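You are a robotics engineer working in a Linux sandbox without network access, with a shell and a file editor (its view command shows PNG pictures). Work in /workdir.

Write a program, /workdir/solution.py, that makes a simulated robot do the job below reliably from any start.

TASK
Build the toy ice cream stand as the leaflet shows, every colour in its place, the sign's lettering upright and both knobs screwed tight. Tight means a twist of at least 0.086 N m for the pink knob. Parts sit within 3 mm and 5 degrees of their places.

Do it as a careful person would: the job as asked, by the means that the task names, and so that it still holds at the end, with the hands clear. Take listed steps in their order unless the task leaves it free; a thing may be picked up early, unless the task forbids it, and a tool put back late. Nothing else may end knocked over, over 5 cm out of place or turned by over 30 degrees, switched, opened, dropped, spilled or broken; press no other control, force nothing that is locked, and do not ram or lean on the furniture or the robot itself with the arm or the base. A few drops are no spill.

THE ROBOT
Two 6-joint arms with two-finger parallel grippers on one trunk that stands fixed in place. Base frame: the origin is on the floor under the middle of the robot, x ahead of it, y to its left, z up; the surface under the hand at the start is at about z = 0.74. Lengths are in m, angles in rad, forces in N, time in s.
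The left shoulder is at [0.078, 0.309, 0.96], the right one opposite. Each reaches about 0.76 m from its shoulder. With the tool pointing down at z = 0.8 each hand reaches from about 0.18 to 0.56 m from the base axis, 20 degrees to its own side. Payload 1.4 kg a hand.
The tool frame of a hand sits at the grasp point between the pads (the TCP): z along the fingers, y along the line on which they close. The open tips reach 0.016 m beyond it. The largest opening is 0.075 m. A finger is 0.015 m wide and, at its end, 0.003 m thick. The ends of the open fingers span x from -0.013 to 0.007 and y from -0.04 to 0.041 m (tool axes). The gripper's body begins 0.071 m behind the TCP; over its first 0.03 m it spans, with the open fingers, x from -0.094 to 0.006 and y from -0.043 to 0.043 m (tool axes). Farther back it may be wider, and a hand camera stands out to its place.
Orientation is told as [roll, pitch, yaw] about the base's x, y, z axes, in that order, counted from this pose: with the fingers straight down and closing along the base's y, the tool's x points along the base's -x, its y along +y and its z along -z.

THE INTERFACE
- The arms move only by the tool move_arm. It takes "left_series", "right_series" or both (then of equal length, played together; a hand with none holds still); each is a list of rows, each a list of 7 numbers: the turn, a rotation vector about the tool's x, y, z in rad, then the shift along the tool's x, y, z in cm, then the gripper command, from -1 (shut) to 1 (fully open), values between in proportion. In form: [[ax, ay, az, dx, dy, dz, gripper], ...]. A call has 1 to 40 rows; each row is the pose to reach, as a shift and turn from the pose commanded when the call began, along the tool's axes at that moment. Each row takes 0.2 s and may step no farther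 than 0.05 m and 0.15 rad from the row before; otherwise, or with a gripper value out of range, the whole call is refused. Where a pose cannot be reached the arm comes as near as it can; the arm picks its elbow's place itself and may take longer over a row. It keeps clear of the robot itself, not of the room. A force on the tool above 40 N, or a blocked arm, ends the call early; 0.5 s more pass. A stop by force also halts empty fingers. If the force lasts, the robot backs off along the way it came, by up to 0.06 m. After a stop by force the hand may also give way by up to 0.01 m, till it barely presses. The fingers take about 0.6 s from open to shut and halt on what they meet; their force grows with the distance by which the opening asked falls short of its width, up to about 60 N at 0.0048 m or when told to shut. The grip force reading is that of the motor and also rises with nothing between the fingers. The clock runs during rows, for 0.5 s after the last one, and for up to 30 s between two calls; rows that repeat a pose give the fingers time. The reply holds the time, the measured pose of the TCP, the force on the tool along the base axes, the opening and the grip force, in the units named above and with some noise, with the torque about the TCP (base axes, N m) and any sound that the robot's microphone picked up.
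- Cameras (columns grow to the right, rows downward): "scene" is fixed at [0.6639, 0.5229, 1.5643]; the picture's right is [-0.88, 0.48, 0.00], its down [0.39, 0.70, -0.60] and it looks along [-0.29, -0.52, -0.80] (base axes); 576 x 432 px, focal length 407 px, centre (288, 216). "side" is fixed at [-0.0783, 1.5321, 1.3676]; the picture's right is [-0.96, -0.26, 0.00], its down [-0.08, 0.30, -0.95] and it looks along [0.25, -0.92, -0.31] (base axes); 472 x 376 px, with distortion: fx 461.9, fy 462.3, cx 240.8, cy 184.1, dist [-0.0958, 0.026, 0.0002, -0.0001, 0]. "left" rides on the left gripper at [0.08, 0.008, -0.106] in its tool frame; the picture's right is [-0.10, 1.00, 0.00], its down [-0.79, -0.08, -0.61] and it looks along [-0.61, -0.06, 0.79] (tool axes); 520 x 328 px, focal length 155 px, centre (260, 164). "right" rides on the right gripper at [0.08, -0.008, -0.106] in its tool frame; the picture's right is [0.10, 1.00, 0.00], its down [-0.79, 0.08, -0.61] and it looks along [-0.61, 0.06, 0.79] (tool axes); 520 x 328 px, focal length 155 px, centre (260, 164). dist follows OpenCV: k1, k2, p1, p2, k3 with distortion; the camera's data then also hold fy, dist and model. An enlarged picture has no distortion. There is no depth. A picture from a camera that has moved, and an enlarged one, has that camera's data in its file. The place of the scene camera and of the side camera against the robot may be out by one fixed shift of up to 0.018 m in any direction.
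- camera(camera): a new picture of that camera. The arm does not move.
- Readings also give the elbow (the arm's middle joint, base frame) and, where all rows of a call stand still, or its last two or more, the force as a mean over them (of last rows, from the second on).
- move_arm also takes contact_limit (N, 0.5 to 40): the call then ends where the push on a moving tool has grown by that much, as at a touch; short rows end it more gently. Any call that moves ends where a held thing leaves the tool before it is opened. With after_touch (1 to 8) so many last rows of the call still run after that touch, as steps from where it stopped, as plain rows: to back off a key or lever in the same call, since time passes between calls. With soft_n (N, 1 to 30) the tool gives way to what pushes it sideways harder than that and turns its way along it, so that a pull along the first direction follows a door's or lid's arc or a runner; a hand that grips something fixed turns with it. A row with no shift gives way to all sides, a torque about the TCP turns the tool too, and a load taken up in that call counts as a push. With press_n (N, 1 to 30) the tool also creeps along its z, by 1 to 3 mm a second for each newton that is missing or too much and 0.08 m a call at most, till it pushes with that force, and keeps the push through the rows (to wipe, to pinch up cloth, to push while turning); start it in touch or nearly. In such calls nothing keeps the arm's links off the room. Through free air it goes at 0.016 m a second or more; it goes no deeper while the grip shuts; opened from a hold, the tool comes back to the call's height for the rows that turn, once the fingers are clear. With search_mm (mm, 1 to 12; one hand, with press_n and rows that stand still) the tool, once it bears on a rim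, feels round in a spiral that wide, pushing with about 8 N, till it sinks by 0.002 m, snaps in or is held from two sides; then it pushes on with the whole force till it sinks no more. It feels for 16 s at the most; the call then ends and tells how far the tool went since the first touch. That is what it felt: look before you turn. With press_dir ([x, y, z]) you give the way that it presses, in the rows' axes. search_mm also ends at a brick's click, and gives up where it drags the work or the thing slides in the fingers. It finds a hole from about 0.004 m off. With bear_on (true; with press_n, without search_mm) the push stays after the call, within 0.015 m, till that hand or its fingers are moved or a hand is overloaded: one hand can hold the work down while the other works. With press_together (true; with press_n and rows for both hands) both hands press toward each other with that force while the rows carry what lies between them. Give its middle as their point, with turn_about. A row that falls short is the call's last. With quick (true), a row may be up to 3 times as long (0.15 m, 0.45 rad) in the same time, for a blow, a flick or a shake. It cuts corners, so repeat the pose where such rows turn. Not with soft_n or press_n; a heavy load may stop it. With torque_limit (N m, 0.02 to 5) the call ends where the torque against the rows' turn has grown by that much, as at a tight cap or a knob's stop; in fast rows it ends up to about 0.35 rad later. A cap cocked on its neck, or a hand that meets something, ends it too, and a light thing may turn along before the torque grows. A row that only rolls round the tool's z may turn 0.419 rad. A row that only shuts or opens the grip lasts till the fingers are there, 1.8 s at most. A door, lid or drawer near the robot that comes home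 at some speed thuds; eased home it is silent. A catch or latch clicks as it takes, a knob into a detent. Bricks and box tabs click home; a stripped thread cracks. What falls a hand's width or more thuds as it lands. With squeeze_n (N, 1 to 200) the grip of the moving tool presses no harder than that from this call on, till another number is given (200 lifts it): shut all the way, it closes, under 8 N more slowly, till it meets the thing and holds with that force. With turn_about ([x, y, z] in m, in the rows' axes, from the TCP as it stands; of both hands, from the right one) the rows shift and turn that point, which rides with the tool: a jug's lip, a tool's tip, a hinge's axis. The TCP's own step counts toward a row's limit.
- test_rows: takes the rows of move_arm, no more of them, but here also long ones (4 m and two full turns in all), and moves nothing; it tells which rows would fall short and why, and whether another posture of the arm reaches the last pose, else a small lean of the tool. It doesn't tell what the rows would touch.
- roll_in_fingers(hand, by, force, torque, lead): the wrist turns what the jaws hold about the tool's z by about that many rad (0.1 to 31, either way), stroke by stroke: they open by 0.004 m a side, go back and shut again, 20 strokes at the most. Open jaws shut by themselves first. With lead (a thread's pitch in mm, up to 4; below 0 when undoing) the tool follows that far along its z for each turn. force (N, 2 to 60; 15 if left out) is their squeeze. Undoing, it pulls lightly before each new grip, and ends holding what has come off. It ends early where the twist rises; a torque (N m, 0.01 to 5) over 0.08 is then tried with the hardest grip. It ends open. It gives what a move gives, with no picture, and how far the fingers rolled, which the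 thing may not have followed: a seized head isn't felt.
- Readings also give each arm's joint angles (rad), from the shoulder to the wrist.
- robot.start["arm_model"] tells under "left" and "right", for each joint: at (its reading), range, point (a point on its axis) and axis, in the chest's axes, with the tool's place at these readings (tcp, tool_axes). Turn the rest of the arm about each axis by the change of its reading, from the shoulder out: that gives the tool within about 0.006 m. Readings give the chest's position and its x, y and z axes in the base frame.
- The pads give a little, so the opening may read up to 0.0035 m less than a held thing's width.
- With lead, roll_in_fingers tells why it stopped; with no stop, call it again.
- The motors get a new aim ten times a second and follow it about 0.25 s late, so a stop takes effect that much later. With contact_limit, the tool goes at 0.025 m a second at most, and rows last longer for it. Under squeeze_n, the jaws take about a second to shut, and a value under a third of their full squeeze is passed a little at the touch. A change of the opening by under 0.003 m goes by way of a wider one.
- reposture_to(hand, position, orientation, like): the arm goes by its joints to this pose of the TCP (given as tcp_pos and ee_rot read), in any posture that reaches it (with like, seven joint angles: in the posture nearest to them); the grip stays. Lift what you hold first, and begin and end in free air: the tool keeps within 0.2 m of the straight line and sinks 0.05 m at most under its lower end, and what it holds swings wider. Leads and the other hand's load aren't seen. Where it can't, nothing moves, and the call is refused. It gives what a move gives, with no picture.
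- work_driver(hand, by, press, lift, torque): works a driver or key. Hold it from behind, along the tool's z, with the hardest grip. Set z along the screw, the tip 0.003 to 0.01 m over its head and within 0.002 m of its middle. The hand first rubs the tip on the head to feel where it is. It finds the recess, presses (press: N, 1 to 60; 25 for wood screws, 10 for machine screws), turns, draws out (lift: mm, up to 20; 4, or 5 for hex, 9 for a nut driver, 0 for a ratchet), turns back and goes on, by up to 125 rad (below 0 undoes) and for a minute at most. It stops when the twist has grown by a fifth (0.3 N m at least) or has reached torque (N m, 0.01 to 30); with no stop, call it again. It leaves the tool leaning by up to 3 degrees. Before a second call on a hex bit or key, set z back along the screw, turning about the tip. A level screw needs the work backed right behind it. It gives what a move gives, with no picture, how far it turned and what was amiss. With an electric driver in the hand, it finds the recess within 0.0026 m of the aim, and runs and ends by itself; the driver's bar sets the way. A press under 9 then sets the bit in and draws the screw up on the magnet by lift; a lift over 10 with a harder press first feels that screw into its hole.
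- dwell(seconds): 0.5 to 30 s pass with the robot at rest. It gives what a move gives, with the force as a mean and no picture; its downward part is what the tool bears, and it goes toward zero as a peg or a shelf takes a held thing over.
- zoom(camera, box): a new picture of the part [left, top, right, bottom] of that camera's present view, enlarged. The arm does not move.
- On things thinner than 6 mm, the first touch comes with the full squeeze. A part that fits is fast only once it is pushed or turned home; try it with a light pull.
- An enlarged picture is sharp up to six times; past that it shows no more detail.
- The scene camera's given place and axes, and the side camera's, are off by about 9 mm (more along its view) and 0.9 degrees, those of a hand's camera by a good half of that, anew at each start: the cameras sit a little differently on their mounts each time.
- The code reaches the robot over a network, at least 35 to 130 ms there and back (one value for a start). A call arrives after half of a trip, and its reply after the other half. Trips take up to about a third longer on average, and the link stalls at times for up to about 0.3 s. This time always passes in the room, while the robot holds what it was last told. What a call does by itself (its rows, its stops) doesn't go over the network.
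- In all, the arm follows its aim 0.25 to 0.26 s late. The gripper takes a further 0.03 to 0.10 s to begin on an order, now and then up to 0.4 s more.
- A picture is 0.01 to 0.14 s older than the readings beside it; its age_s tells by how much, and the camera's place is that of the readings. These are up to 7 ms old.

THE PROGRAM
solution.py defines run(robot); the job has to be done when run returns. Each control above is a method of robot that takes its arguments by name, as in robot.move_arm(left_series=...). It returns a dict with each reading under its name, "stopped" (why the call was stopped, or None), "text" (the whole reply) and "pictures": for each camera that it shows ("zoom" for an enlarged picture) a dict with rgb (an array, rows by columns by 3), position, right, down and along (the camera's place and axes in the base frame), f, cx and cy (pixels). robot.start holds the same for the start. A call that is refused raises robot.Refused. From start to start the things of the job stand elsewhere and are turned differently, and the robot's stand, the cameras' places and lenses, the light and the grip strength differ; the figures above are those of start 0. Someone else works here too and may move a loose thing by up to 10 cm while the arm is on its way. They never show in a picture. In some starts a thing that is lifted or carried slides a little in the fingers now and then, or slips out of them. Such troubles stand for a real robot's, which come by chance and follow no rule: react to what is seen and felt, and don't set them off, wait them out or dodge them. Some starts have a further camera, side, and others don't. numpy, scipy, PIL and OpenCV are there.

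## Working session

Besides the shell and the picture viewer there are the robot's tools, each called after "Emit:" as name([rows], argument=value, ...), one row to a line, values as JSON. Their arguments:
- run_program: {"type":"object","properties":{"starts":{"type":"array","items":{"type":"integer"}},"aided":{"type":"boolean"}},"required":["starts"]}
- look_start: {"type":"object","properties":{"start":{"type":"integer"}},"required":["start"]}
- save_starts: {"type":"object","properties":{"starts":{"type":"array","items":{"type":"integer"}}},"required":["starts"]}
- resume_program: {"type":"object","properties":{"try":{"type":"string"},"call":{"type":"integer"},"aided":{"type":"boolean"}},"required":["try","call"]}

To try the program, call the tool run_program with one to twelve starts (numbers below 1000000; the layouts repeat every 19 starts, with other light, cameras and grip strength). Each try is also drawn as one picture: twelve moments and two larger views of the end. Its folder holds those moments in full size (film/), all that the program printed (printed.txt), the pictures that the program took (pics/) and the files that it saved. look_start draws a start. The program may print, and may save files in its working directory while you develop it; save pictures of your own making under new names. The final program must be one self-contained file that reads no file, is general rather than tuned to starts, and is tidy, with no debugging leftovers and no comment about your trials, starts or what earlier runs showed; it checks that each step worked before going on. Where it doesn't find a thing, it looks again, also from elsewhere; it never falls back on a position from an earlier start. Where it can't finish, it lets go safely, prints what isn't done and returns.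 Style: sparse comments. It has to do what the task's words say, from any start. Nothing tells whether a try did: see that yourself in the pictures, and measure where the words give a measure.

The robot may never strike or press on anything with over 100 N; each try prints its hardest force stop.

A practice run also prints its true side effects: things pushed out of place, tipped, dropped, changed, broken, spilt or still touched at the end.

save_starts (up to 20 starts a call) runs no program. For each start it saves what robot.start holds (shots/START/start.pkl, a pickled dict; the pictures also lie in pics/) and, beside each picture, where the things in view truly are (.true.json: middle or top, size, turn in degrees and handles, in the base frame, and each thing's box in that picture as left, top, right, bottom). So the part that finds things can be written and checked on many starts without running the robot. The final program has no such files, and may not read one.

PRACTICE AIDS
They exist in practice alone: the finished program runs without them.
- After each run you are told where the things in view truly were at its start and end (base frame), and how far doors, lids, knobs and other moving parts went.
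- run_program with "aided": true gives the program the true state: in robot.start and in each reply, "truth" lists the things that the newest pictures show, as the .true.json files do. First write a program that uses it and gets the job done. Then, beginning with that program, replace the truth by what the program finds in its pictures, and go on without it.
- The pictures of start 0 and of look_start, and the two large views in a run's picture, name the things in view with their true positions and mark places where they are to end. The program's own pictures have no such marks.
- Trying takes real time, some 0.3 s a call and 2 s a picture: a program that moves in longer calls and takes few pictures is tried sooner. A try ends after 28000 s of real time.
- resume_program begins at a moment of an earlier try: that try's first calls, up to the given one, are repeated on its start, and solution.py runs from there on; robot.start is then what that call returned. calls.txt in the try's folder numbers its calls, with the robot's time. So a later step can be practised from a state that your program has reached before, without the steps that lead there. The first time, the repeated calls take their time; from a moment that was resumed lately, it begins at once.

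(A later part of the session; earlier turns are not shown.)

```bash
cd /workdir; cat src/a_geo.py src/b_parts.py src/c_view.py
```

```text
"""Builds the toy ice cream stand: cones, scoops, toppings, posts, sign and knobs.

Everything is measured by fitting the outlines of the known parts to the pictures. The counter
serves as the target that calibrates both arms and the fixed cameras.
"""
from contextlib import suppress
from itertools import islice, product, repeat

import cv2
import numpy as np
from scipy.sparse.csgraph import dijkstra
from scipy.spatial import ConvexHull
from scipy.spatial.transform import Rotation

TABLE = 0.74
UP = np.array([0.0, 0.0, 1.0])
DOWNWARD = np.diag([-1.0, 1.0, -1.0])
SIDES = ("left", "right")
norm = np.linalg.norm


class Trouble(Exception):
    """A step did not work."""


# ---------------------------------------------------------------- geometry

def mat(v):
    return Rotation.from_rotvec(v).as_matrix()


def vec(R):
    return Rotation.from_matrix(R).as_rotvec()


def rz(a):
    return mat(np.multiply.outer(a, UP))


def unit(v):
    return v / np.maximum(norm(v, axis=-1, keepdims=True), 1e-12)


def skew(v):
    return np.array([[0, -v[2], v[1]], [v[2], 0, -v[0]], [-v[1], v[0], 0]])


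def wrap(a, period=2 * np.pi):
    return (a + period / 2) % period - period / 2


def heading(v):
    return np.arctan2(v[..., 1], v[..., 0])


def tool_axes(yaw, tilt):
    """Fingers pointing down, leaning by tilt toward the direction yaw."""
    return rz(yaw) @ mat(np.multiply.outer(tilt, [0.0, -1.0, 0.0])) @ DOWNWARD


def swing(a, b):
    """The least turn that takes the unit vector a to b."""
    c = np.cross(a, b)
    return mat(unit(c) * np.arctan2(norm(c), a @ b))


def spread(*sd):
    return np.diag(np.square(sd))


class Pose:
    """A place and its axes, or an array of them."""

    def __init__(self, p, R=None):
        self.p = np.array(p, float)
        self.R = np.eye(3) if R is None else R

    def __call__(self, points):
        p = self.p[..., None, :] if np.ndim(points) > 1 else self.p
        return np.asarray(points) @ np.swapaxes(self.R, -1, -2) + p

    def __mul__(self, other):
        return Pose((self.R @ other.p[..., None])[..., 0] + self.p, self.R @ other.R)

    def __getitem__(self, k):
        return Pose(self.p[k], self.R[k])

    def inv(self):
        back = np.swapaxes(self.R, -1, -2)
        return Pose(-(back @ self.p[..., None])[..., 0], back)

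    def shifted(self, d):
        return Pose(self.p + d, self.R)

    def raised(self, dz):
        return self.shifted(dz * UP)

    def twisted(self, x, about=None):
        """Shifted by x[:3] and turned by x[3:] round a point."""
        about = self.p if about is None else about
        turn = mat(x[3:])
        return Pose(about + turn @ (self.p - about) + x[:3], turn @ self.R)

    def minus(self, other):
        return np.r_[self.p - other.p, vec(self.R @ other.R.T)]

    @property
    def yaw(self):
        return heading(self.R[..., 0])

    @property
    def lean(self):
        return np.arccos(np.clip(self.R[..., 2, 2], -1, 1))


def stack(poses):
    return Pose([p.p for p in poses], np.array([p.R for p in poses]))


def between(poses, step, turn):
    """The poses with more put in, so that no step is longer than this."""
    way = [poses[0]]
    for a, b in zip(poses, poses[1:]):
        d = b.minus(a)
        n = int(np.ceil(max(norm(d[:3]) / step, norm(d[3:]) / turn, 1e-6)))
        way += [a.twisted(d * k / n) for k in range(1, n + 1)]
    return way


class Frame:
    """An uncertain pose that may ride on another. Its covariance is told in its own axes."""

    def __init__(self, local, cov=None, parent=None):
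        self.local, self.cov, self.parent = local, cov, parent

    @property
    def pose(self):
        return self.parent.pose * self.local if self.parent else self.local

    def line(self):
        return [self] + (self.parent.line() if self.parent else [])

    def put(self, pose, cov, parent=None):
        self.local, self.cov, self.parent = parent.pose.inv() * pose if parent else pose, cov, parent


# ---------------------------------------------------------------- the parts (sizes in mm)

# hue in degrees, how far it may stray, least and most saturation, least and most brightness
COLOURS = {
    "counter": (42, 11, 0.1, 0.85, 0.45, 1.0),
    "wood": (32, 10, 0.48, 1.0, 0.15, 1.0),
    "peg": (33, 11, 0.35, 1.0, 0.15, 1.0),
    "white": (0, 180, 0.0, 0.33, 0.3, 1.0),
    "cream": (0, 180, 0.0, 0.4, 0.35, 1.0),
    "paper": (0, 180, 0.0, 0.45, 0.2, 1.0),
    "pink": (-13, 12, 0.33, 0.65, 0.3, 1.0),
    "magenta": (-13, 7, 0.62, 0.92, 0.2, 1.0),
    "red": (0, 4, 0.72, 1.0, 0.16, 1.0),
    "orange": (21, 7, 0.64, 1.0, 0.24, 1.0),
    "brown": (16, 8, 0.52, 1.0, 0.05, 0.38),
    "yellow": (47, 8, 0.58, 1.0, 0.28, 1.0),
    "green": (101, 17, 0.35, 0.75, 0.2, 1.0),
    "mint": (125, 40, 0.17, 0.5, 0.12, 1.0),
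    "blue": (203, 10, 0.42, 0.85, 0.18, 1.0),
    "purple": (286, 24, 0.40, 0.95, 0.13, 1.0),
    "dark": (0, 180, 0.0, 1.0, 0.0, 0.2),
}


def ring(radius, z=0.0, x=0.0, y=0.0, n=32):
    a = np.arange(n) * 2 * np.pi / n
    return np.c_[x + radius * np.cos(a), y + radius * np.sin(a), np.full(n, z)] / 1000


def oblong(dx, dy, z=0.0, x=0.0, y=0.0):
    return np.array([[x + i * dx, y + j * dy, z] for i, j in ((-1, -1), (1, -1), (1, 1), (-1, 1))]) / 1000


class Piece:
    """A convex lump of one colour; rough is how far its true outline may stray from it."""

    def __init__(self, colour, vertices, turned=False, rough=0.0001):
        self.colour, self.vertices, self.turned, self.rough = colour, vertices, turned, rough
        self.hull = ConvexHull(vertices)
        self.planes = np.unique(self.hull.equations.round(7), axis=0)
        low, high = vertices.min(0), vertices.max(0)
        self.centre, self.half = (low + high) / 2, (high - low) / 2
        self.radius = norm(vertices - self.centre, axis=1).max()

    def surface(self, count):
        """Points scattered over it, with their normals."""
        rng, corners = np.random.default_rng(0), self.vertices[self.hull.simplices]
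        area = norm(np.cross(corners[:, 1] - corners[:, 0], corners[:, 2] - corners[:, 0]), axis=1)
        k = rng.choice(len(area), count, p=area / area.sum())
        return (corners[k] * rng.dirichlet([1, 1, 1], count)[..., None]).sum(1), self.hull.equations[k, :3]

    def crossing(self, eye, points, margin):
        """Where the rays from the eye (0) to the points (1) enter it; infinity where they miss."""
        a = self.planes[:, :3] @ eye + self.planes[:, 3] - margin
        b = points @ self.planes[:, :3].T + self.planes[:, 3] - margin
        t = a / np.where(a == b, 1e-12, a - b)
        enter, leave = np.where(a >= b, t, 0).max(1), np.where(a < b, t, np.inf).min(1)
        return np.where(enter < leave, enter, np.inf)

    def distance(self, points):
        """From the cylinder or box round it."""
        d = abs(points - self.centre)
        if self.turned:
            d = np.stack([np.hypot(d[..., 0], d[..., 1]), d[..., 2]], -1) - self.half[1:]
        else:
            d = d - self.half
        return norm(np.maximum(d, 0), axis=-1) + np.minimum(d.max(-1), 0)


def lathe(colour, *profile, rough=0.0001):
    return Piece(colour, np.vstack([ring(r, z) for r, z in profile]), True, rough)


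def block(colour, dx, dy, low, high, x=0.0, y=0.0, rough=0.0001):
    return Piece(colour, np.vstack([oblong(dx, dy, z, x, y) for z in (low, high)]), False, rough)


class Rim:
    """The border of a flat face, with the face on its left. A chamfer adds a second, sunken loop."""

    def __init__(self, colour, loop, normal=UP, sunken=None):
        self.colour, self.loop, self.normal, self.sunken = colour, loop, np.array(normal), sunken


def hole(colour, loop, sunken):
    return Rim(colour, loop[::-1], UP, sunken[::-1])


def thinned(points, gap, most):
    chosen, distance = [], np.full(len(points), np.inf)
    while len(chosen) < most and distance.max() > gap:
        chosen.append(points[distance.argmax()])
        distance = np.minimum(distance, norm(points - chosen[-1], axis=1))
    return np.array(chosen)


class Shape:
    """turns: how many ways round its axis look alike (0: any). grips: x, height, width and cost of each."""

    def __init__(self, pieces, rims=(), turns=0, grips=()):
        self.pieces, self.rims, self.turns, self.grips = pieces, rims, turns, np.array(grips) / 1000
        self.vertices = np.vstack([p.vertices for p in pieces])
        low, high = self.vertices.min(0), self.vertices.max(0)
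        self.centre, self.height = (low + high) / 2, high[2]
        self.radius = norm(self.vertices - self.centre, axis=1).max()
        self.skin = thinned(np.vstack([self.vertices] + [p.surface(300)[0] for p in pieces]), 0.012, 120)


def peg(z):
    return lathe("peg", (4.9, z), (4.9, z + 9.3), (3.6, z + 11))


def scoop(colour):
    dome = lathe(colour, (19.5, 5), (21.8, 13), (21.9, 19), (19.4, 25.9), (14.8, 31.6), (10.8, 34))
    return Shape([dome, peg(34), lathe(colour, (19, 0), (23.2, 3.8), (20.5, 5.5), rough=0.001)],
                 grips=[(0, 17, 44, 0), (0, 21, 43, 0.5), (0, 43, 10, 2)])


def label(side):
    loop = oblong(100 * -side, 18, 0, 0, 20)[:, [0, 2, 1]] + [0, 0.011 * side, 0]
    return Rim("magenta", loop, [0, side, 0])


ROUND_HOLES = [(x, -28.5) for x in (-70, 0, 70)]
SQUARE_HOLES = [(x, 44.5) for x in (-118, 118)]
SHAPES = {
    "counter": Shape(
        [block("counter", 140, 68, 0, 36, rough=0.0008)],
        [Rim("counter", oblong(140, 68, 36))]
        + [hole("counter", ring(18, 36, *h), ring(16.5, 34.5, *h)) for h in ROUND_HOLES]
        + [hole("counter", oblong(11.2, 11.2, 36, *h), oblong(9.7, 9.7, 34.5, *h)) for h in SQUARE_HOLES], turns=1),
    "cone": Shape([lathe("wood", (22, 43), (22, 55), (21, 56)), peg(56),
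                   lathe("wood", (15.9, 20), (20.1, 43)), lathe("wood", (15, 0), (15.9, 1.2), (15.9, 20))],
                  grips=[(0, 50, 44, 0), (0, 65, 10, 2)]),
    **{name: scoop(name) for name in ("pink", "yellow", "blue", "brown", "green", "purple")},
    "swirl": Shape([lathe("cream", (13, 0), (15.5, 6.5), (14.8, 13), (8.1, 26.6), (1.6, 35.2), rough=0.0007)], grips=[(0, 11, 29, 0), (0, 14, 29, 0.3), (0, 17, 29, 1)]),
    "cherry": Shape([lathe("red", (9.1, 0), (12.9, 4.6), (14, 11.3), (13.6, 17.8), (9, 25), (5, 27))], grips=[(0, 13, 28, 0), (0, 16, 28, 0.3), (0, 19, 28, 1)]),
    "toffee": Shape([lathe("orange", (10.3, 0), (11.3, 1), (11.3, 37), (10.3, 38))], grips=[(0, 22, 23, 0), (0, 30, 23, 0.5)]),
    "knob": Shape([lathe("magenta", (12, 0), (15.4, 3), (15.4, 17.5), (12, 23.5), (3.5, 26.3), rough=0.0004)],
                  grips=[(0, 13, 30.5, 0), (0, 15.5, 30.5, 0.3), (0, 18, 30.5, 1)]),
    "post": Shape([block("mint", 9, 9, 0, 160), lathe("peg", (5, 160), (5, 210), (3.5, 212))], turns=4,
                  grips=[(0, 140, 18, 0), (0, 115, 18, 0), (0, 90, 18, 0.2)]),
    "sign": Shape([block("white", 135, 11, 0, 40)],
                  [label(1), label(-1)] + [Rim("white", ring(5.9, 40, x)[::-1]) for x, _ in SQUARE_HOLES],
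                  turns=2, grips=[(x, z, 22, (x / 60) ** 2 + (z > 24)) for x in range(-120, 121, 30) for z in (22, 30)]),
    "holder": Shape([block("wood", 51, 30, 0, 20, rough=0.001)], turns=2),
    "leaflet": Shape([block("paper", 2, 210, 0, 297, 2, rough=0.001), block(None, 50, 200, 20, 200, 55)], turns=1),
}


class Thing(Frame):
    def __init__(self, kind, pose, cov=None, parent=None):
        super().__init__(pose, cov, parent)
        self.kind, self.shape = kind, SHAPES[kind]

    @property
    def centre(self):
        return self.pose(self.shape.centre)

    def solids(self):
        pose = self.pose
        return [(piece, pose, self) for piece in self.shape.pieces]

    def loosen(self, sideways, height, lean, yaw):
        """Sets its uncertainty, told in the world's axes."""
        axes = np.kron(np.eye(2), self.pose.R)
        self.cov = axes.T @ spread(sideways, sideways, height, lean, lean, yaw) @ axes

    def unsettle(self, sideways, yaw):
        """Makes its place on the table uncertain. A post has play in its holder, and what has fallen may roll."""
        if self.pose.lean > 0.3:
            self.loosen(sideways, 0.003, 0.12, 0.15)
        elif self.kind == "post":
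            self.loosen(sideways, 0.002, 0.03, 4 * yaw)
        else:
            self.loosen(sideways, 0.0004, 0.003, yaw)


# ---------------------------------------------------------------- pictures and outlines

def camera_pose(picture):
    axes = np.array([picture["right"], picture["down"], picture["along"]]).T
    return Pose(picture["position"], Rotation.from_matrix(axes).as_matrix())


def to_hsv(rgb):
    return cv2.cvtColor(np.float32(rgb / 255).reshape(-1, 1, 3), cv2.COLOR_RGB2HSV).reshape(rgb.shape)


def likeness(hsv, limits):
    """How well colours fit their limits, from 0 to 1."""
    hue, stray, pale, deep, dark, bright = np.moveaxis(np.asarray(limits, np.float32), -1, 0)
    h, s, v = np.moveaxis(hsv, -1, 0)
    off = np.maximum.reduce([(abs(wrap(h - hue, 360)) - stray) / (2 + 0.3 * stray), (pale - s) / 0.06,
                             (s - deep) / 0.06, (dark - v) / (0.01 + 0.25 * dark), (v - bright) / 0.15])
    return np.exp(-np.maximum(off, 0) ** 2)


def as_deep(a, b):
    """Near 0 where one colour is clearly paler than the other, as the table is beside a cone."""
    return np.clip(1.25 - abs(a[..., 1] - b[..., 1]) / 0.08, 0, 1)


class View:
    """A picture, the frame of its camera, and the robot's solids that may hide things in it."""

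    def __init__(self, picture, frame, screens=list):
        self.rgb = picture["rgb"]  #dbg
        self.frame, self.screens = frame, screens
        self.f, self.centre = picture["f"], np.array([picture["cx"], picture["cy"]]) - 0.5
        self.soft = cv2.GaussianBlur(np.float32(picture["rgb"]), (0, 0), 0.7)
        self.size = np.array(self.soft.shape[1::-1])

    def frozen(self):
        """Keeps it true after the arms have moved on."""
        self.frame, self.screens = Frame(self.frame.pose), self.screens().copy
        return self

    def pixels(self, points):
        pose = self.frame.pose
        q = (np.asarray(points) - pose.p) @ pose.R
        return self.f * q[..., :2] / np.maximum(q[..., 2:], 1e-3) + self.centre

    def rays(self, pixels):
        u = (np.asarray(pixels, float) - self.centre) / self.f
        return np.concatenate([u, np.ones(u.shape[:-1] + (1,))], -1) @ self.frame.pose.R.T

    def at_height(self, pixels, z):
        d, eye = self.rays(pixels), self.frame.pose.p
        return eye + d * ((z - eye[2]) / np.minimum(d[..., 2:], -1e-3))

    def scale(self, points):
        """Pixels to the metre at these points."""
        pose = self.frame.pose
        return self.f / np.maximum((points - pose.p) @ pose.R[:, 2], 1e-3)

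    def inside(self, pixels, margin=0):
        return ((pixels >= margin) & (pixels <= self.size - 1 - margin)).all(-1)

    def sample(self, pixels):
        u = np.float32(pixels).reshape(len(pixels), -1, 2)
        found = cv2.remap(self.soft, u, None, cv2.INTER_LINEAR, borderMode=cv2.BORDER_REPLICATE)
        return found.reshape(pixels.shape[:-1] + (3,))

    def lookup(self, mask, pixels):
        u = np.int32(np.clip(pixels + 0.5, 0, self.size - 1))
        return self.inside(pixels) & mask[u[..., 1], u[..., 0]]

    def hidden(self, points, solids, owner=None, colours=None):
        """Which points lie behind a solid or, given their colours, in front of one of the same colour."""
        eye, covered = self.frame.pose.p, np.zeros(len(points), bool)
        rays = unit(points - eye)
        for piece, pose, whose in solids:
            near = ~covered & (norm(np.cross(pose(piece.centre) - eye, rays), axis=1) < piece.radius + 0.01)
            if near.any():
                back = pose.inv()
                t = piece.crossing(back(eye), back(points[near]), -0.0002 if whose is owner else 3 * piece.rough)
                covered[near] = t < (0.999 if colours is None else np.where(colours[near] == piece.colour, 1.5, 0.999))
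        return covered


def along(view, loop, gap):
    """Evenly spaced points on a loop: the side that each lies on, and how far along it."""
    u = view.pixels(loop)
    length = np.minimum(norm(np.roll(u, -1, 0) - u, axis=1), 1500)
    ends = np.r_[0, np.cumsum(length)]
    n = int(np.clip(ends[-1] / gap, 6, 140))
    return np.interp((np.arange(n) + 0.5) / n * ends[-1], ends, np.arange(len(ends)))


def on_loop(view, loop, marks):
    """The points at these marks, and the picture's normals to the right of the loop."""
    k = marks.astype(int) % len(loop)
    side = np.roll(loop, -1, 0)[k] - loop[k]
    points = loop[k] + side * (marks % 1)[:, None]
    t = unit(view.pixels(points + 1e-3 * side) - view.pixels(points))
    return points, np.c_[-t[:, 1], t[:, 0]]


class Outline:
    """The edge points of a thing that a view should show, with normals that point out of its colour."""

    def __init__(self, view, thing, solids=(), gap=5.0, whole=False):
        pose, eye, parts = thing.pose, view.frame.pose.p, []
        for piece in (piece for piece in thing.shape.pieces if piece.colour):
            vertices = pose(piece.vertices)
            loop = vertices[cv2.convexHull(np.float32(view.pixels(vertices)), clockwise=True, returnPoints=False)[:, 0]]
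            points, normals = on_loop(view, loop, along(view, loop, gap))
            own = [solid for solid in thing.solids() if solid[0] is not piece]
            shown = ~view.hidden(points, own, thing, np.full(len(points), piece.colour))
            parts.append((points[shown], normals[shown], piece.colour, piece.rough, False))
        for rim in thing.shape.rims:
            loop = pose(rim.loop)
            if unit(eye - loop[0]) @ pose.R @ rim.normal > 0.15:
                marks = along(view, loop, gap)
                points, normals = on_loop(view, loop, marks)
                if rim.sunken is not None:
                    deeper = on_loop(view, pose(rim.sunken), marks)[0]
                    seen = ((view.pixels(deeper) - view.pixels(points)) * normals).sum(1) > 0
                    points[seen] = deeper[seen]
                parts.append((points, normals, rim.colour, 0.0001, True))
        points, normals = (np.vstack([part[k] for part in parts]) for k in (0, 1))
        colours, rough, rims = (np.concatenate([np.full(len(part[0]), part[k]) for part in parts]) for k in (2, 3, 4))
        keep = (whole | view.inside(view.pixels(points), 4)) & (view.scale(points) < view.f / 0.02)
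        others = [solid for solid in [*solids, *view.screens()] if solid[2] is not thing and not whole]
        keep[keep] = ~view.hidden(points[keep], others, thing, colours[keep])
        self.view, self.thing, self.share = view, thing, keep.mean()
        self.points, self.normals, self.rough, self.rims = points[keep], normals[keep], rough[keep], rims[keep]
        self.limits = np.array([COLOURS[c] for c in colours[keep]]).reshape(-1, 6)
        self.pixels, self.scale = view.pixels(self.points), view.scale(self.points)

    def slopes(self, frame):
        """How far each point moves along its normal as a frame that carries it shifts and turns."""
        camera, pose = self.view.frame.pose, frame.pose
        lean = ((self.pixels - self.view.centre) * self.normals).sum(1) / self.view.f
        g = (np.c_[self.normals, -lean] * self.scale[:, None]) @ camera.R.T
        return np.c_[g @ pose.R, np.cross(self.points - pose.p, g) @ pose.R]

    def trace(self, reach, choices=5):
        """The likeliest edges within reach of each point, as offsets along its normal and their merits."""
        s = np.arange(-np.ceil(reach.max()) - 5, np.ceil(reach.max()) + 5.1, 0.7)
        line = self.pixels[:, None] + s[None, :, None] * self.normals[:, None]
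        across = np.c_[-self.normals[:, 1], self.normals[:, 0]][:, None]
        colour = sum(self.view.sample(line + k * across) for k in (-1, 0, 1)) / 3
        change = np.gradient(colour, s, axis=1)
        grey = change.mean(2, keepdims=True)
        strength = np.sqrt(grey[..., 0] ** 2 + 1.5 * ((change - grey) ** 2).sum(2))
        hsv = to_hsv(colour)
        like = likeness(hsv, self.limits[:, None])
        inner = np.maximum(np.roll(like, 3, 1), np.roll(like, 5, 1))
        outer = np.minimum(np.roll(like, -3, 1), np.roll(like, -5, 1)) * as_deep(np.roll(hsv, -4, 1), np.roll(hsv, 4, 1))
        darker = self.rims[:, None] & (grey[..., 0] < 0)
        merit = strength ** 2 / (strength ** 2 + 4 + 30 * hsv[..., 2]) * (0.15 + 0.85 * inner) * (1 - 0.75 * outer * ~darker)
        before, after = np.roll(strength, 1, 1), np.roll(strength, -1, 1)
        merit *= (strength > before) & (strength >= after) & (abs(s) <= reach[:, None]) & self.view.inside(line, 1)
        peak = s + 0.35 * (before - after) / np.minimum(before + after - 2 * strength, -1e-6)
        best = np.argsort(-merit * np.exp(-0.5 * (s / reach[:, None]) ** 2), 1)[:, :choices]
        return np.take_along_axis(peak, best, 1), np.take_along_axis(merit, best, 1)

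    def slide(self, offsets, merits, reach, blur):
        """The shift of the whole outline that puts most of it on edges, and its mean merit there."""
        steps = np.linspace(-reach, reach, 2 * int(np.clip(reach / np.median(blur), 1, 10)) + 1)
        shifts = np.stack(np.meshgrid(steps, steps), -1).reshape(-1, 2)
        k = slice(None, None, 1 + len(offsets) // 120)
        miss = np.float32((offsets[k] - (shifts @ self.normals[k].T)[..., None]) / blur[k, None])
        score = (merits[k] / (1 + miss ** 2)).max(2).mean(1) * (1 - 0.1 * (shifts ** 2).sum(1) / reach ** 2)
        return shifts[score.argmax()], score.max()


def fit(views, things, solids=list, rounds=5, start=None, search=1.0):
    """Refines all uncertain frames of the views and things together, maybe from given starting poses.

    Returns, for each view and thing, the number of edge points looked for and the share that was found.
    """
    frames = []
    for frame in [f for item in [v.frame for v in views] + list(things) for f in item.line()]:
        if frame.cov is not None and frame not in frames:
            frames.append(frame)
    pairs = [(view, thing) for view in views for thing in things]
    n = 6 * len(frames)
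    prior = np.diag(np.r_[np.zeros(n), np.full(len(pairs), 1 / 0.3 ** 2)])
    for k, frame in enumerate(frames):
        prior[6 * k:6 * k + 6, 6 * k:6 * k + 6] = np.linalg.inv(frame.cov)
    origin, x, wide = [f.local for f in frames], np.zeros(len(prior)), np.linalg.inv(prior)
    information, report = prior, {}
    for frame, pose in (start or {}).items():
        k, change = frames.index(frame), frame.local.inv() * pose
        x[6 * k:6 * k + 6], frame.local = np.r_[change.p, vec(change.R)], pose
    for turn in range(rounds):
        around, rows, report = solids(), [], {pair: (0, 0.0) for pair in pairs}
        for k, (view, thing) in enumerate(pairs):
            outline = Outline(view, thing, around)
            if len(outline.points) < 4:
                continue
            J = np.zeros((len(outline.points), len(x)))
            for i, frame in enumerate(frames):
                sign = (frame in thing.line()) - (frame in view.frame.line())
                if sign:
                    J[:, 6 * i:6 * i + 6] = sign * outline.slopes(frame)
            J[:, n + k] = 1
            noise = np.hypot(0.45, outline.rough * outline.scale)
            doubt = np.sqrt(((J @ wide) * J).sum(1)) * (search * 0.45 ** turn if turn < rounds - 1 else 0)
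            reach, guess = np.minimum(3 * (doubt + noise) + 1.5, 70), np.zeros(len(J))
            offsets, merits = outline.trace(reach)
            if np.median(doubt) > 2.5:
                doubt = np.minimum(doubt, 25) / 2.5
                guess = outline.normals @ outline.slide(offsets, merits, np.median(reach), noise + doubt / 2)[0]
            rows.append((J, offsets - x[n + k], merits, noise, doubt, guess, np.full(len(J), k)))
        if not rows:
            break
        J, offsets, merits, noise, doubt, guess, owner = (np.concatenate(column) for column in zip(*rows))
        for cool in (1, 0.7, 0.5, 0.35, 0.25, 0.15, 0.1):
            sd = np.hypot(1.5 * noise, doubt * cool)[:, None]
            weights = merits * np.exp(-0.5 * ((offsets - guess[:, None]) / sd) ** 2)
            total = weights.sum(1) + 1e-9
            trust = total / (total + 0.12)
            w = trust / (4 * noise ** 2 + (doubt * cool) ** 2)
            information = prior + J.T @ (J * w[:, None])
            step = np.linalg.solve(information, J.T @ (w * (weights * offsets).sum(1) / total) - prior @ x)
            guess = J @ step
        x = x + step
        for k, frame in enumerate(frames):
            frame.local = origin[k] * Pose(x[6 * k:6 * k + 3], mat(x[6 * k + 3:6 * k + 6]))
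        report.update({pairs[k]: ((owner == k).sum(), (trust[owner == k] > 0.5).mean()) for k in set(owner)})
    cov = np.linalg.inv(information)
    for k, frame in enumerate(frames):
        frame.cov = cov[6 * k:6 * k + 6, 6 * k:6 * k + 6]
    return report
```

```bash
cd /workdir; cat src/d_arm.py src/e_find.py
```

```text
# ---------------------------------------------------------------- arms

class Chain:
    """Nominal kinematics of one arm."""
    OFFSET, UPPER, FORE, LINK, HAND = 0.02, 0.264, (-0.06, 0.245), 0.074, np.array([0.044, 0.0, 0.1662])
    JOINTS = [0, 1, 3, 4, 5, 6]

    def __init__(self, model, chest):
        self.range = np.array(model["range"])[self.JOINTS]
        self.base = np.array([*model["point"][0][:2], 0.0]) + chest
        self.sign = np.sign(model["axis"][0][2])

    def solve(self, p, R):
        """Joint angles, the margin to the limits, and the places of elbow, forearm end and wrist."""
        wrist = p - R @ self.HAND
        w = wrist - self.base
        azimuth = heading(w)
        out = np.stack([np.cos(azimuth), np.sin(azimuth), 0 * azimuth], -1)
        x, z = R[..., 0], R[..., 2]
        pitch = np.arctan2((z * out).sum(-1), z[..., 2]) % (2 * np.pi)
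        q5 = np.arccos(np.clip(self.sign * (z * np.cross(UP, out)).sum(-1), -1, 1))
        sin, cos = np.sin(pitch)[..., None], np.cos(pitch)[..., None]
        e = out * cos - UP * sin
        q6 = self.sign * np.arctan2((np.cross(e, x) * z).sum(-1), (e * x).sum(-1))
        end = wrist - self.LINK * (out * sin + UP * cos)
        r, h = ((end - self.base) * out).sum(-1) - self.OFFSET, end[..., 2] - self.base[2]
        fore = np.hypot(*self.FORE)
        bend = np.arccos(np.clip((r * r + h * h - self.UPPER ** 2 - fore ** 2) / (2 * self.UPPER * fore), -1, 1))
        q2 = np.arctan2(r, h) - np.arctan2(fore * np.sin(bend), self.UPPER + fore * np.cos(bend))
        q3 = bend - np.arctan2(*self.FORE)
        q = np.stack([self.sign * azimuth, q2, q3, pitch - q2 - q3, q5, q6], -1)
        margin = np.minimum(q - self.range[:, 0], self.range[:, 1] - q).min(-1)
        margin = np.minimum(margin, np.minimum(q3 - 0.5, 1.2 - abs(q5 - np.pi / 2)))
        elbow = self.base + out * (self.OFFSET + self.UPPER * np.sin(q2))[..., None] \
            + UP * self.UPPER * np.cos(q2)[..., None]
        return q, margin, (elbow, end, wrist)

    def easy(self, p):
        """The pose at a place that lies farthest from the joints' limits."""
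        R = tool_axes(heading(p - self.base), np.arange(0.15, 1.2, 0.1))
        return Pose(p, R[np.minimum(self.solve(p, R)[1], 0.3).argmax()])

    def links(self, pose):
        """Each joint's point, its link's axes and its own axis."""
        q, _, (elbow, end, wrist) = self.solve(pose.p, pose.R)
        turn = rz(self.sign * q[0])
        R = [np.eye(3), turn] + [turn @ mat([0, a, 0]) for a in np.cumsum(q[1:4])]
        R.append(R[4] @ mat([self.sign * q[4], 0, 0]))
        points = [self.base, self.base + turn[:, 0] * self.OFFSET, elbow, end, wrist, wrist]
        axes = [UP * self.sign] + [turn[:, 1]] * 3 + [R[4][:, 0] * self.sign, pose.R[:, 2] * self.sign]
        return q, list(zip(points, R, axes))


class Bend:
    """Bayesian linear model of how far the hand truly lies from its readings."""
    WAVES, NOISE = 40, np.array([0.0004] * 3 + [0.0013] * 3)

    def __init__(self, chain):
        self.chain = chain
        rng = np.random.default_rng(0)
        self.wave, self.phase = rng.normal(size=(self.WAVES, 6)), rng.uniform(0, 2 * np.pi, self.WAVES)
        n = self.features(Pose(chain.base + [0.3, 0, -0.1], DOWNWARD), 0.0).shape[1]
        self.mean, self.cov = np.zeros(n), np.eye(n)

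    def features(self, pose, play):
        q, links = self.chain.links(pose)
        zero, columns = np.zeros((3, 3)), []
        for i, (point, R, axis) in enumerate(links):
            joint = np.r_[np.cross(axis, pose.p - point), axis][:, None]
            columns += [np.r_[-skew(pose.p - point) @ R, R] * 0.007, np.r_[R, zero] * 0.0015, joint * 0.023]
            if i == 0:
                columns += [joint * play * 0.002, np.r_[np.eye(3), zero] * 0.015]
        waves = np.cos(self.wave @ q + self.phase) * np.sqrt(2 / self.WAVES)
        return np.hstack(columns + [np.r_[pose.R, zero] * 0.006, np.r_[zero, pose.R] * 0.008,
                                    np.kron(np.diag([0.0006] * 3 + [0.004] * 3), waves)])

    def error(self, pose, play):
        return self.features(pose, play) @ self.mean

    def spread(self, pose, play):
        A = self.features(pose, play)
        return A @ self.cov @ A.T + np.diag(self.NOISE ** 2)

    def learn(self, pose, play, pull, information):
        """Takes in a sighting, given as its information and its pull away from the prediction."""
        A = self.features(pose, play)
        gain = self.cov @ A.T @ np.linalg.inv(np.eye(6) + information @ self.spread(pose, play))
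        self.mean = self.mean + gain @ pull
        self.cov = self.cov - gain @ information @ A @ self.cov


# the finger's cross-sections along the tool: z, least and most x, thickness
FINGER = [(16, -9, 4, 3), (-14, -38, 6, 8), (-50, -75, 6, 23), (-70, -94, 6, 28)]


def finger(side, low, high):
    return Piece("dark", np.array([[x, side * y, z] for z, back, front, thick in (low, high)
                                   for x in (back, front) for y in (0, thick)]) / 1000, rough=0.0003)


FINGERS = {side: [finger(side, *pair) for pair in zip(FINGER, FINGER[1:])] for side in (-1, 1)}
HAND = [block("dark", 50, 45, -105, -71, -44, rough=0.002), block("dark", 34, 34, -200, -105, -44, rough=0.001),
        block("dark", 30, 30, -196, -136, -90, rough=0.001)]
LENS = [Piece("dark", np.array([[x, y, z] for x, z in ((89, -98), (104, -117), (85, -132), (70, -113))
                                for y in (-19, 19)]) / 1000, rough=0.001),
        block("dark", 40, 8, -150, -118, 30, rough=0.001)]
LIMBS = [block("dark", 40, 40, -35, 1000 * length + 35, rough=0.002) for length in (0.074, 0.252, 0.264)]
SHAPES["tip-1"], SHAPES["tip1"] = Shape(FINGERS[-1][:1]), Shape(FINGERS[1][:1])


def zoom_box(frame, picture, points, most):
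    """The part of a camera's picture that holds these points."""
    q = frame.pose.inv()(points)
    u = picture["f"] * q[:, :2] / np.maximum(q[:, 2:], 0.01) + [picture["cx"], picture["cy"]]
    size = np.array(picture["rgb"].shape[1::-1], float)
    low, high = np.clip(u.min(0), 0, size), np.clip(u.max(0), 0, size)
    span = size * np.clip(((high - low) / size).max(), 1 / most, 1)
    low = np.clip((low + high - span) / 2, 0, size - span)
    return [int(round(v)) for v in (*low, *(low + span))]


def cube(centre, radius):
    return centre + radius * np.array([[x, y, z] for x in (-1, 1) for y in (-1, 1) for z in (-1, 1)])


class Camera:
    def __init__(self, robot, name, frame=None):
        self.robot, self.name, self.first = robot, name, robot.start["pictures"][name]
        self.frame = frame or Frame(camera_pose(self.first), spread(0.012, 0.012, 0.02, 0.014, 0.014, 0.014))

    def take(self, points, most=6.0):
        box = zoom_box(self.frame, self.first, points, most)
        return self.robot.zoom(camera=self.name, box=box)["pictures"]["zoom"]


class Arm:
    """One arm, moved by where its fingers truly are."""

    def __init__(self, robot, side):
        self.robot, self.side = robot, side
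        start = robot.start
        self.chain = Chain(start["arm_model"][side], np.array(start["chest position"]))
        self.bend = Bend(self.chain)
        self.play, self.azimuth, self.fingers, self.residue = 0.0, None, Pose(np.zeros(3)), np.zeros(6)
        self.hand, self.held = Frame(None), None
        self.opening = start[side + "_width"]
        self.note(start)
        self.command = self.parking = self.read
        self.mount = self.read.inv() * camera_pose(start["pictures"][side])
        self.camera = Camera(robot, side, Frame(self.mount, None, self.hand))

    def note(self, reply):
        side = self.side
        self.width = reply[side + "_width"]
        self.force, self.torque = np.array(reply[side + "_force"]), np.array(reply[side + "_torque"])  #dbg
        self.set_reading(Pose(reply[side + "_tcp_pos"],
                              Rotation.from_euler("xyz", reply[side + "_ee_rot"]).as_matrix() @ DOWNWARD))

    def set_reading(self, read):
        azimuth = self.chain.solve(read.p, read.R)[0][0]
        if self.azimuth is not None:
            self.play = np.clip(self.play + (azimuth - self.azimuth) / 0.002, -1, 1)
        self.read, self.azimuth, pose = read, azimuth, self.true(read)
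        axes = np.kron(np.eye(2), pose.R)
        self.hand.put(pose, axes.T @ self.bend.spread(read, self.play) @ axes)

    def error(self, read):
        return self.bend.error(read, self.play) + self.residue

    def true(self, read):
        return read.twisted(self.error(read)) * self.fingers

    @property
    def pose(self):
        return self.hand.local

    def reading_for(self, pose):
        goal = read = pose * self.fingers.inv()
        for _ in range(3):
            read = goal.twisted(-self.error(read))
        return read

    def learn(self, lasting=True):
        """Takes in what a fit has found out about the hand, for good or for this place only."""
        axes = np.kron(np.eye(2), self.pose.R)
        after, before = np.linalg.inv(axes @ self.hand.cov @ axes.T), self.bend.spread(self.read, self.play)
        error = (self.pose * self.fingers.inv()).minus(self.read)
        if lasting:
            pull = after @ (error - self.error(self.read)) + (after - np.linalg.inv(before)) @ self.residue
            self.bend.learn(self.read, self.play, pull, after - np.linalg.inv(before))
        self.residue = error - self.bend.error(self.read, self.play)

    def solids(self, own_view=False, pose=None):
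        pose = pose or self.pose
        found = [(piece, pose * Pose([0, side * self.width / 2, 0]), self) for side in (-1, 1) for piece in FINGERS[side]]
        found += [(piece, pose, self) for piece in HAND + ([] if own_view else LENS)]
        elbow, end, wrist = self.chain.solve(pose.p, pose.R)[2]
        joints = [wrist, end, elbow, self.chain.base]
        return found + [(limb, Pose(a, swing(UP, unit(b - a))), self) for limb, a, b in zip(LIMBS, joints, joints[1:])]

    def send(self, reads, **options):
        """Plays poses, given as readings, as the rows of one call."""
        grip = float(np.clip(2 * self.opening / 0.075 - 1, -1, 1))
        steps = [self.command.inv() * r for r in reads]
        rows = [[*map(float, vec(s.R)), *map(float, 100 * s.p), grip] for s in steps]
        reply = self.robot.move_arm(**{self.side + "_series": rows}, **options)
        self.note(reply)
        short = "out of reach" in reply["text"]
        self.command = self.read if short or reply["stopped"] else reads[-1]
        if reply["stopped"] and "torque_limit" in options and "torque" in reply["stopped"]:
            return True
        if short or reply["stopped"]:
            raise Trouble(reply["stopped"] or f"the {self.side} arm fell short")
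        return False

    def follow(self, reads, step=0.035, turn=0.12, rest=0, **options):
        """Returns whether the twist asked for has ended the move."""
        rows = between([self.command, *reads], step, turn)[1:] + [reads[-1]] * rest
        return any(self.send(rows[k:k + 40], **options) for k in range(0, len(rows), 40))

    def move(self, *poses, **options):
        return self.follow([self.reading_for(p) for p in poses], **options)

    def advance(self, *poses, step=0.008):
        """Moves by what is missing to these poses, so that the lag of the soft joints cancels."""
        lag = self.command.minus(self.read)
        self.follow([self.reading_for(p).twisted(lag) for p in poses], step)

    def nudge(self, shift, step=0.012):
        self.follow([self.command.shifted(shift)], step)

    def arrive(self, *poses, **options):
        """Moves through free air, and finds the commanded pose again if a stop has left it uncertain."""
        self.move(*poses, rest=1, **options)
        if norm(self.read.minus(self.command) * [1, 1, 0.5, 0.15, 0.15, 0.15]) > 0.007:
            say("resync", self.read.minus(self.command) * 1000)  #dbg
            self.command = self.read
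            self.move(poses[-1], rest=1)

    def open_to(self, width, **options):
        self.opening = min(width, 0.075)
        self.send([self.command] * 3, **options)


# ---------------------------------------------------------------- finding things

AREA = np.array([[0.14, -0.58], [0.80, 0.58]])


def agreement(view, thing, solids, slack=0.002):
    """How much of a thing the view should show, and how well its edges and colour are borne out."""
    outline = Outline(view, thing, solids, gap=4.0)
    if len(outline.points) < 8 or outline.share < 0.2:
        return 0.0, 0.0
    scale = np.median(outline.scale)
    blur = 1.0 + (outline.rough + 0.0003) * outline.scale
    shift, edges = outline.slide(*outline.trace(2 * blur + slack * outline.scale), slack * scale, blur)
    depth = np.clip(np.array([0.002, 0.004, 0.007]) * scale, 1.5, None)[:, None]
    within = (outline.pixels + shift)[:, None] - outline.normals[:, None] * depth
    colour = likeness(to_hsv(view.sample(within)), outline.limits[:, None]).mean()
    return outline.share * min(1.0, len(outline.points) / 50), edges * (0.25 + 0.75 * colour)


def belief(views, thing, solids):
    """The weight of the evidence on a thing, and how well it bears the thing out."""
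    weight, score = np.array([(0, 0)] + [agreement(view, thing, solids) for view in views]).T
    return weight.sum(), weight @ score / max(weight.sum(), 1e-6)


def clearest(albums, thing):
    """From each album, which is a whole picture and its enlargements, the view that shows a thing best."""
    points = thing.pose(thing.shape.skin)

    def merit(view):
        return view.inside(view.pixels(points)).mean() ** 3 * view.f

    return [view for view in (max(album, key=merit) for album in albums) if merit(view)]


def stances(kind, fallen=False):
    """The ways in which a thing may rest on the table."""
    shape = SHAPES[kind]
    if kind == "leaflet":
        return [Pose([0, 0, TABLE + 0.006], rz(yaw) @ mat([0, 0.527, 0])) for yaw in np.arange(-4, 5) * 0.08]
    if not fallen:
        step = 0.8 if kind == "post" else 0.1
        yaws = np.arange(0, 2 * np.pi / shape.turns, step) if shape.turns else [0.0]
        return [Pose([0, 0, TABLE + 0.005 * (kind == "post")], rz(yaw)) for yaw in yaws]
    if shape.turns:
        turns = [rz(yaw) @ mat([np.pi / 2, 0, 0]) for yaw in np.arange(0, 2 * np.pi, 0.1)]
    else:
        turns = [rz(yaw) @ mat([0, lean, 0]) for yaw in np.arange(12) * np.pi / 6 for lean in (1.3, 1.6, 2.0, 2.5)]
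        turns.append(mat([0, np.pi, 0]))
    return [Pose([0, 0, TABLE - (shape.vertices @ R[2]).min()], R) for R in turns]


def borders(view, free, thing, shifts):
    """How well the colours on both sides of a thing's outline fit it, for each shift of the thing."""
    outline = Outline(view, thing, gap=2.0, whole=True)
    k = np.linspace(0, len(outline.points) - 1, 56 if thing.shape.rims else 28).astype(int)
    u = view.pixels(outline.points[k] + shifts[:, None])
    step = outline.normals[k] * np.clip(0.005 * outline.scale[k], 1.8, None)[:, None]
    inner, outer = to_hsv(view.sample(u - step)), to_hsv(view.sample(u + step))
    same = likeness(outer, outline.limits[k]) * as_deep(outer, inner) * np.clip(outer[..., 2] / (inner[..., 2] + 0.01) * 4 - 2.6, 0, 1)
    shown = view.lookup(free, u)
    return (likeness(inner, outline.limits[k]) * (1 - same) * shown).sum(1) / (0.7 * shown.sum(1) + 0.3 * len(k))


def unexplained(view, solids):
    """The mask of the pixels that show none of these solids."""
    mask = np.ones(view.size[::-1], np.uint8)
    for piece, pose, _ in solids:
        corners = pose(piece.vertices)
        if piece.colour not in ("paper", None) and (view.scale(corners) < view.f / 0.02).all():
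            cv2.fillConvexPoly(mask, cv2.convexHull(np.int32(view.pixels(corners).round())), 0)
    return mask > 0


def sightings(views, kind, poses, solids):
    """The places at which the colours of the views suggest a thing of this kind, the likeliest first."""
    shape = SHAPES[kind]
    main = shape.pieces[0]
    axis = np.diag(main.half)[main.half.argmax()] * 0.7
    marks = main.centre + np.outer([0, 1, -1] if main.half.max() > 0.05 else [0], axis)
    grid = np.stack(np.meshgrid(*[np.arange(*span, 0.006) for span in AREA.T], [0.0]), -1)
    if kind in ("leaflet", "counter"):
        grid = grid[30:-30:2, 50::2] + [0.15, 0, 0] if kind == "leaflet" else grid[30:-30:2, 10:-10:2]
    grid = grid.reshape(-1, 3)
    patches = np.round(grid[:, :2] / (0.15 + shape.radius)) @ [1, 100]
    total, seen = np.zeros((2, len(poses), len(grid)))
    poses = [pose.shifted(-pose.R @ main.centre * [1, 1, 0]) for pose in poses]
    for view in views:
        like = cv2.blur(np.float32(likeness(to_hsv(view.soft), COLOURS[main.colour])), (3, 3))
        like, free = cv2.dilate(like, np.ones((5, 5))) > 0.5, unexplained(view, solids + view.screens())
        for k, pose in enumerate(poses):
            u = view.pixels(grid[:, None] + pose(marks))
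            shown = view.lookup(free, u)
            seen[k] += shown.any(1)
            likely = shown.any(1) & (view.lookup(like, u) >= shown).all(1)
            for patch in np.unique(patches[likely]):
                cells = np.flatnonzero(likely & (patches == patch))
                middle = grid[cells].mean(0)
                total[k, cells] += borders(view, free, Thing(kind, pose.shifted(middle)), grid[cells] - middle)
    score, chosen = total / (seen + 1), []
    for k, cell in zip(*np.unravel_index(np.argsort(-score, None)[:3000], score.shape)):
        thing = Thing(kind, poses[k].shifted(grid[cell]))
        if score[k, cell] > 0.02 and not any(alike(shape, thing.pose, other) for other in chosen):
            chosen.append(thing.pose)
            if not overlaps(thing, solids):
                yield thing


def alike(shape, a, b):
    """Whether two poses put a shape's two ends at about the same places."""
    ends = shape.centre + np.array([[-1], [1]]) * (np.eye(3)[0] if shape.turns in (1, 2) else UP) * shape.radius / 2
    return norm(a(ends) - b(ends), axis=1).max() < 0.016 + 0.02 * (shape.turns == 1)


def overlaps(thing, solids):
    points = thing.pose(np.vstack([thing.shape.skin, thing.shape.centre]))
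    return any(piece.distance(pose.inv()(points)).min() < -0.006
               for piece, pose, owner in solids if (thing.kind, owner.kind) != ("post", "holder"))


def refit(views, thing, solids):
    """Fits a thing that rests on the table to the views, and returns how well they bear it out."""
    thing.unsettle(0.01 if thing.shape.radius > 0.12 else 0.004, 0.06)
    fit(views, [thing], lambda: solids, rounds=4)
    weight, score = belief(views, thing, solids)
    return score * weight / (weight + 0.3) * (not overlaps(thing, solids))


def find(albums, kind, solids, fallen=False, doubted=()):
    """The likeliest thing of a kind that the pictures show, and its score."""
    best = (0.0, None)
    for thing in islice(sightings([album[0] for album in albums], kind, stances(kind, fallen), solids), 8 + 6 * fallen):
        score = refit(clearest(albums, thing), thing, solids)
        score *= 0.7 ** sum(other.kind == kind and alike(thing.shape, thing.pose, other.pose) for other in doubted)
        best = max(best, (score, thing), key=lambda found: found[0])
        if best[0] > 0.45:
            break
    return best
```

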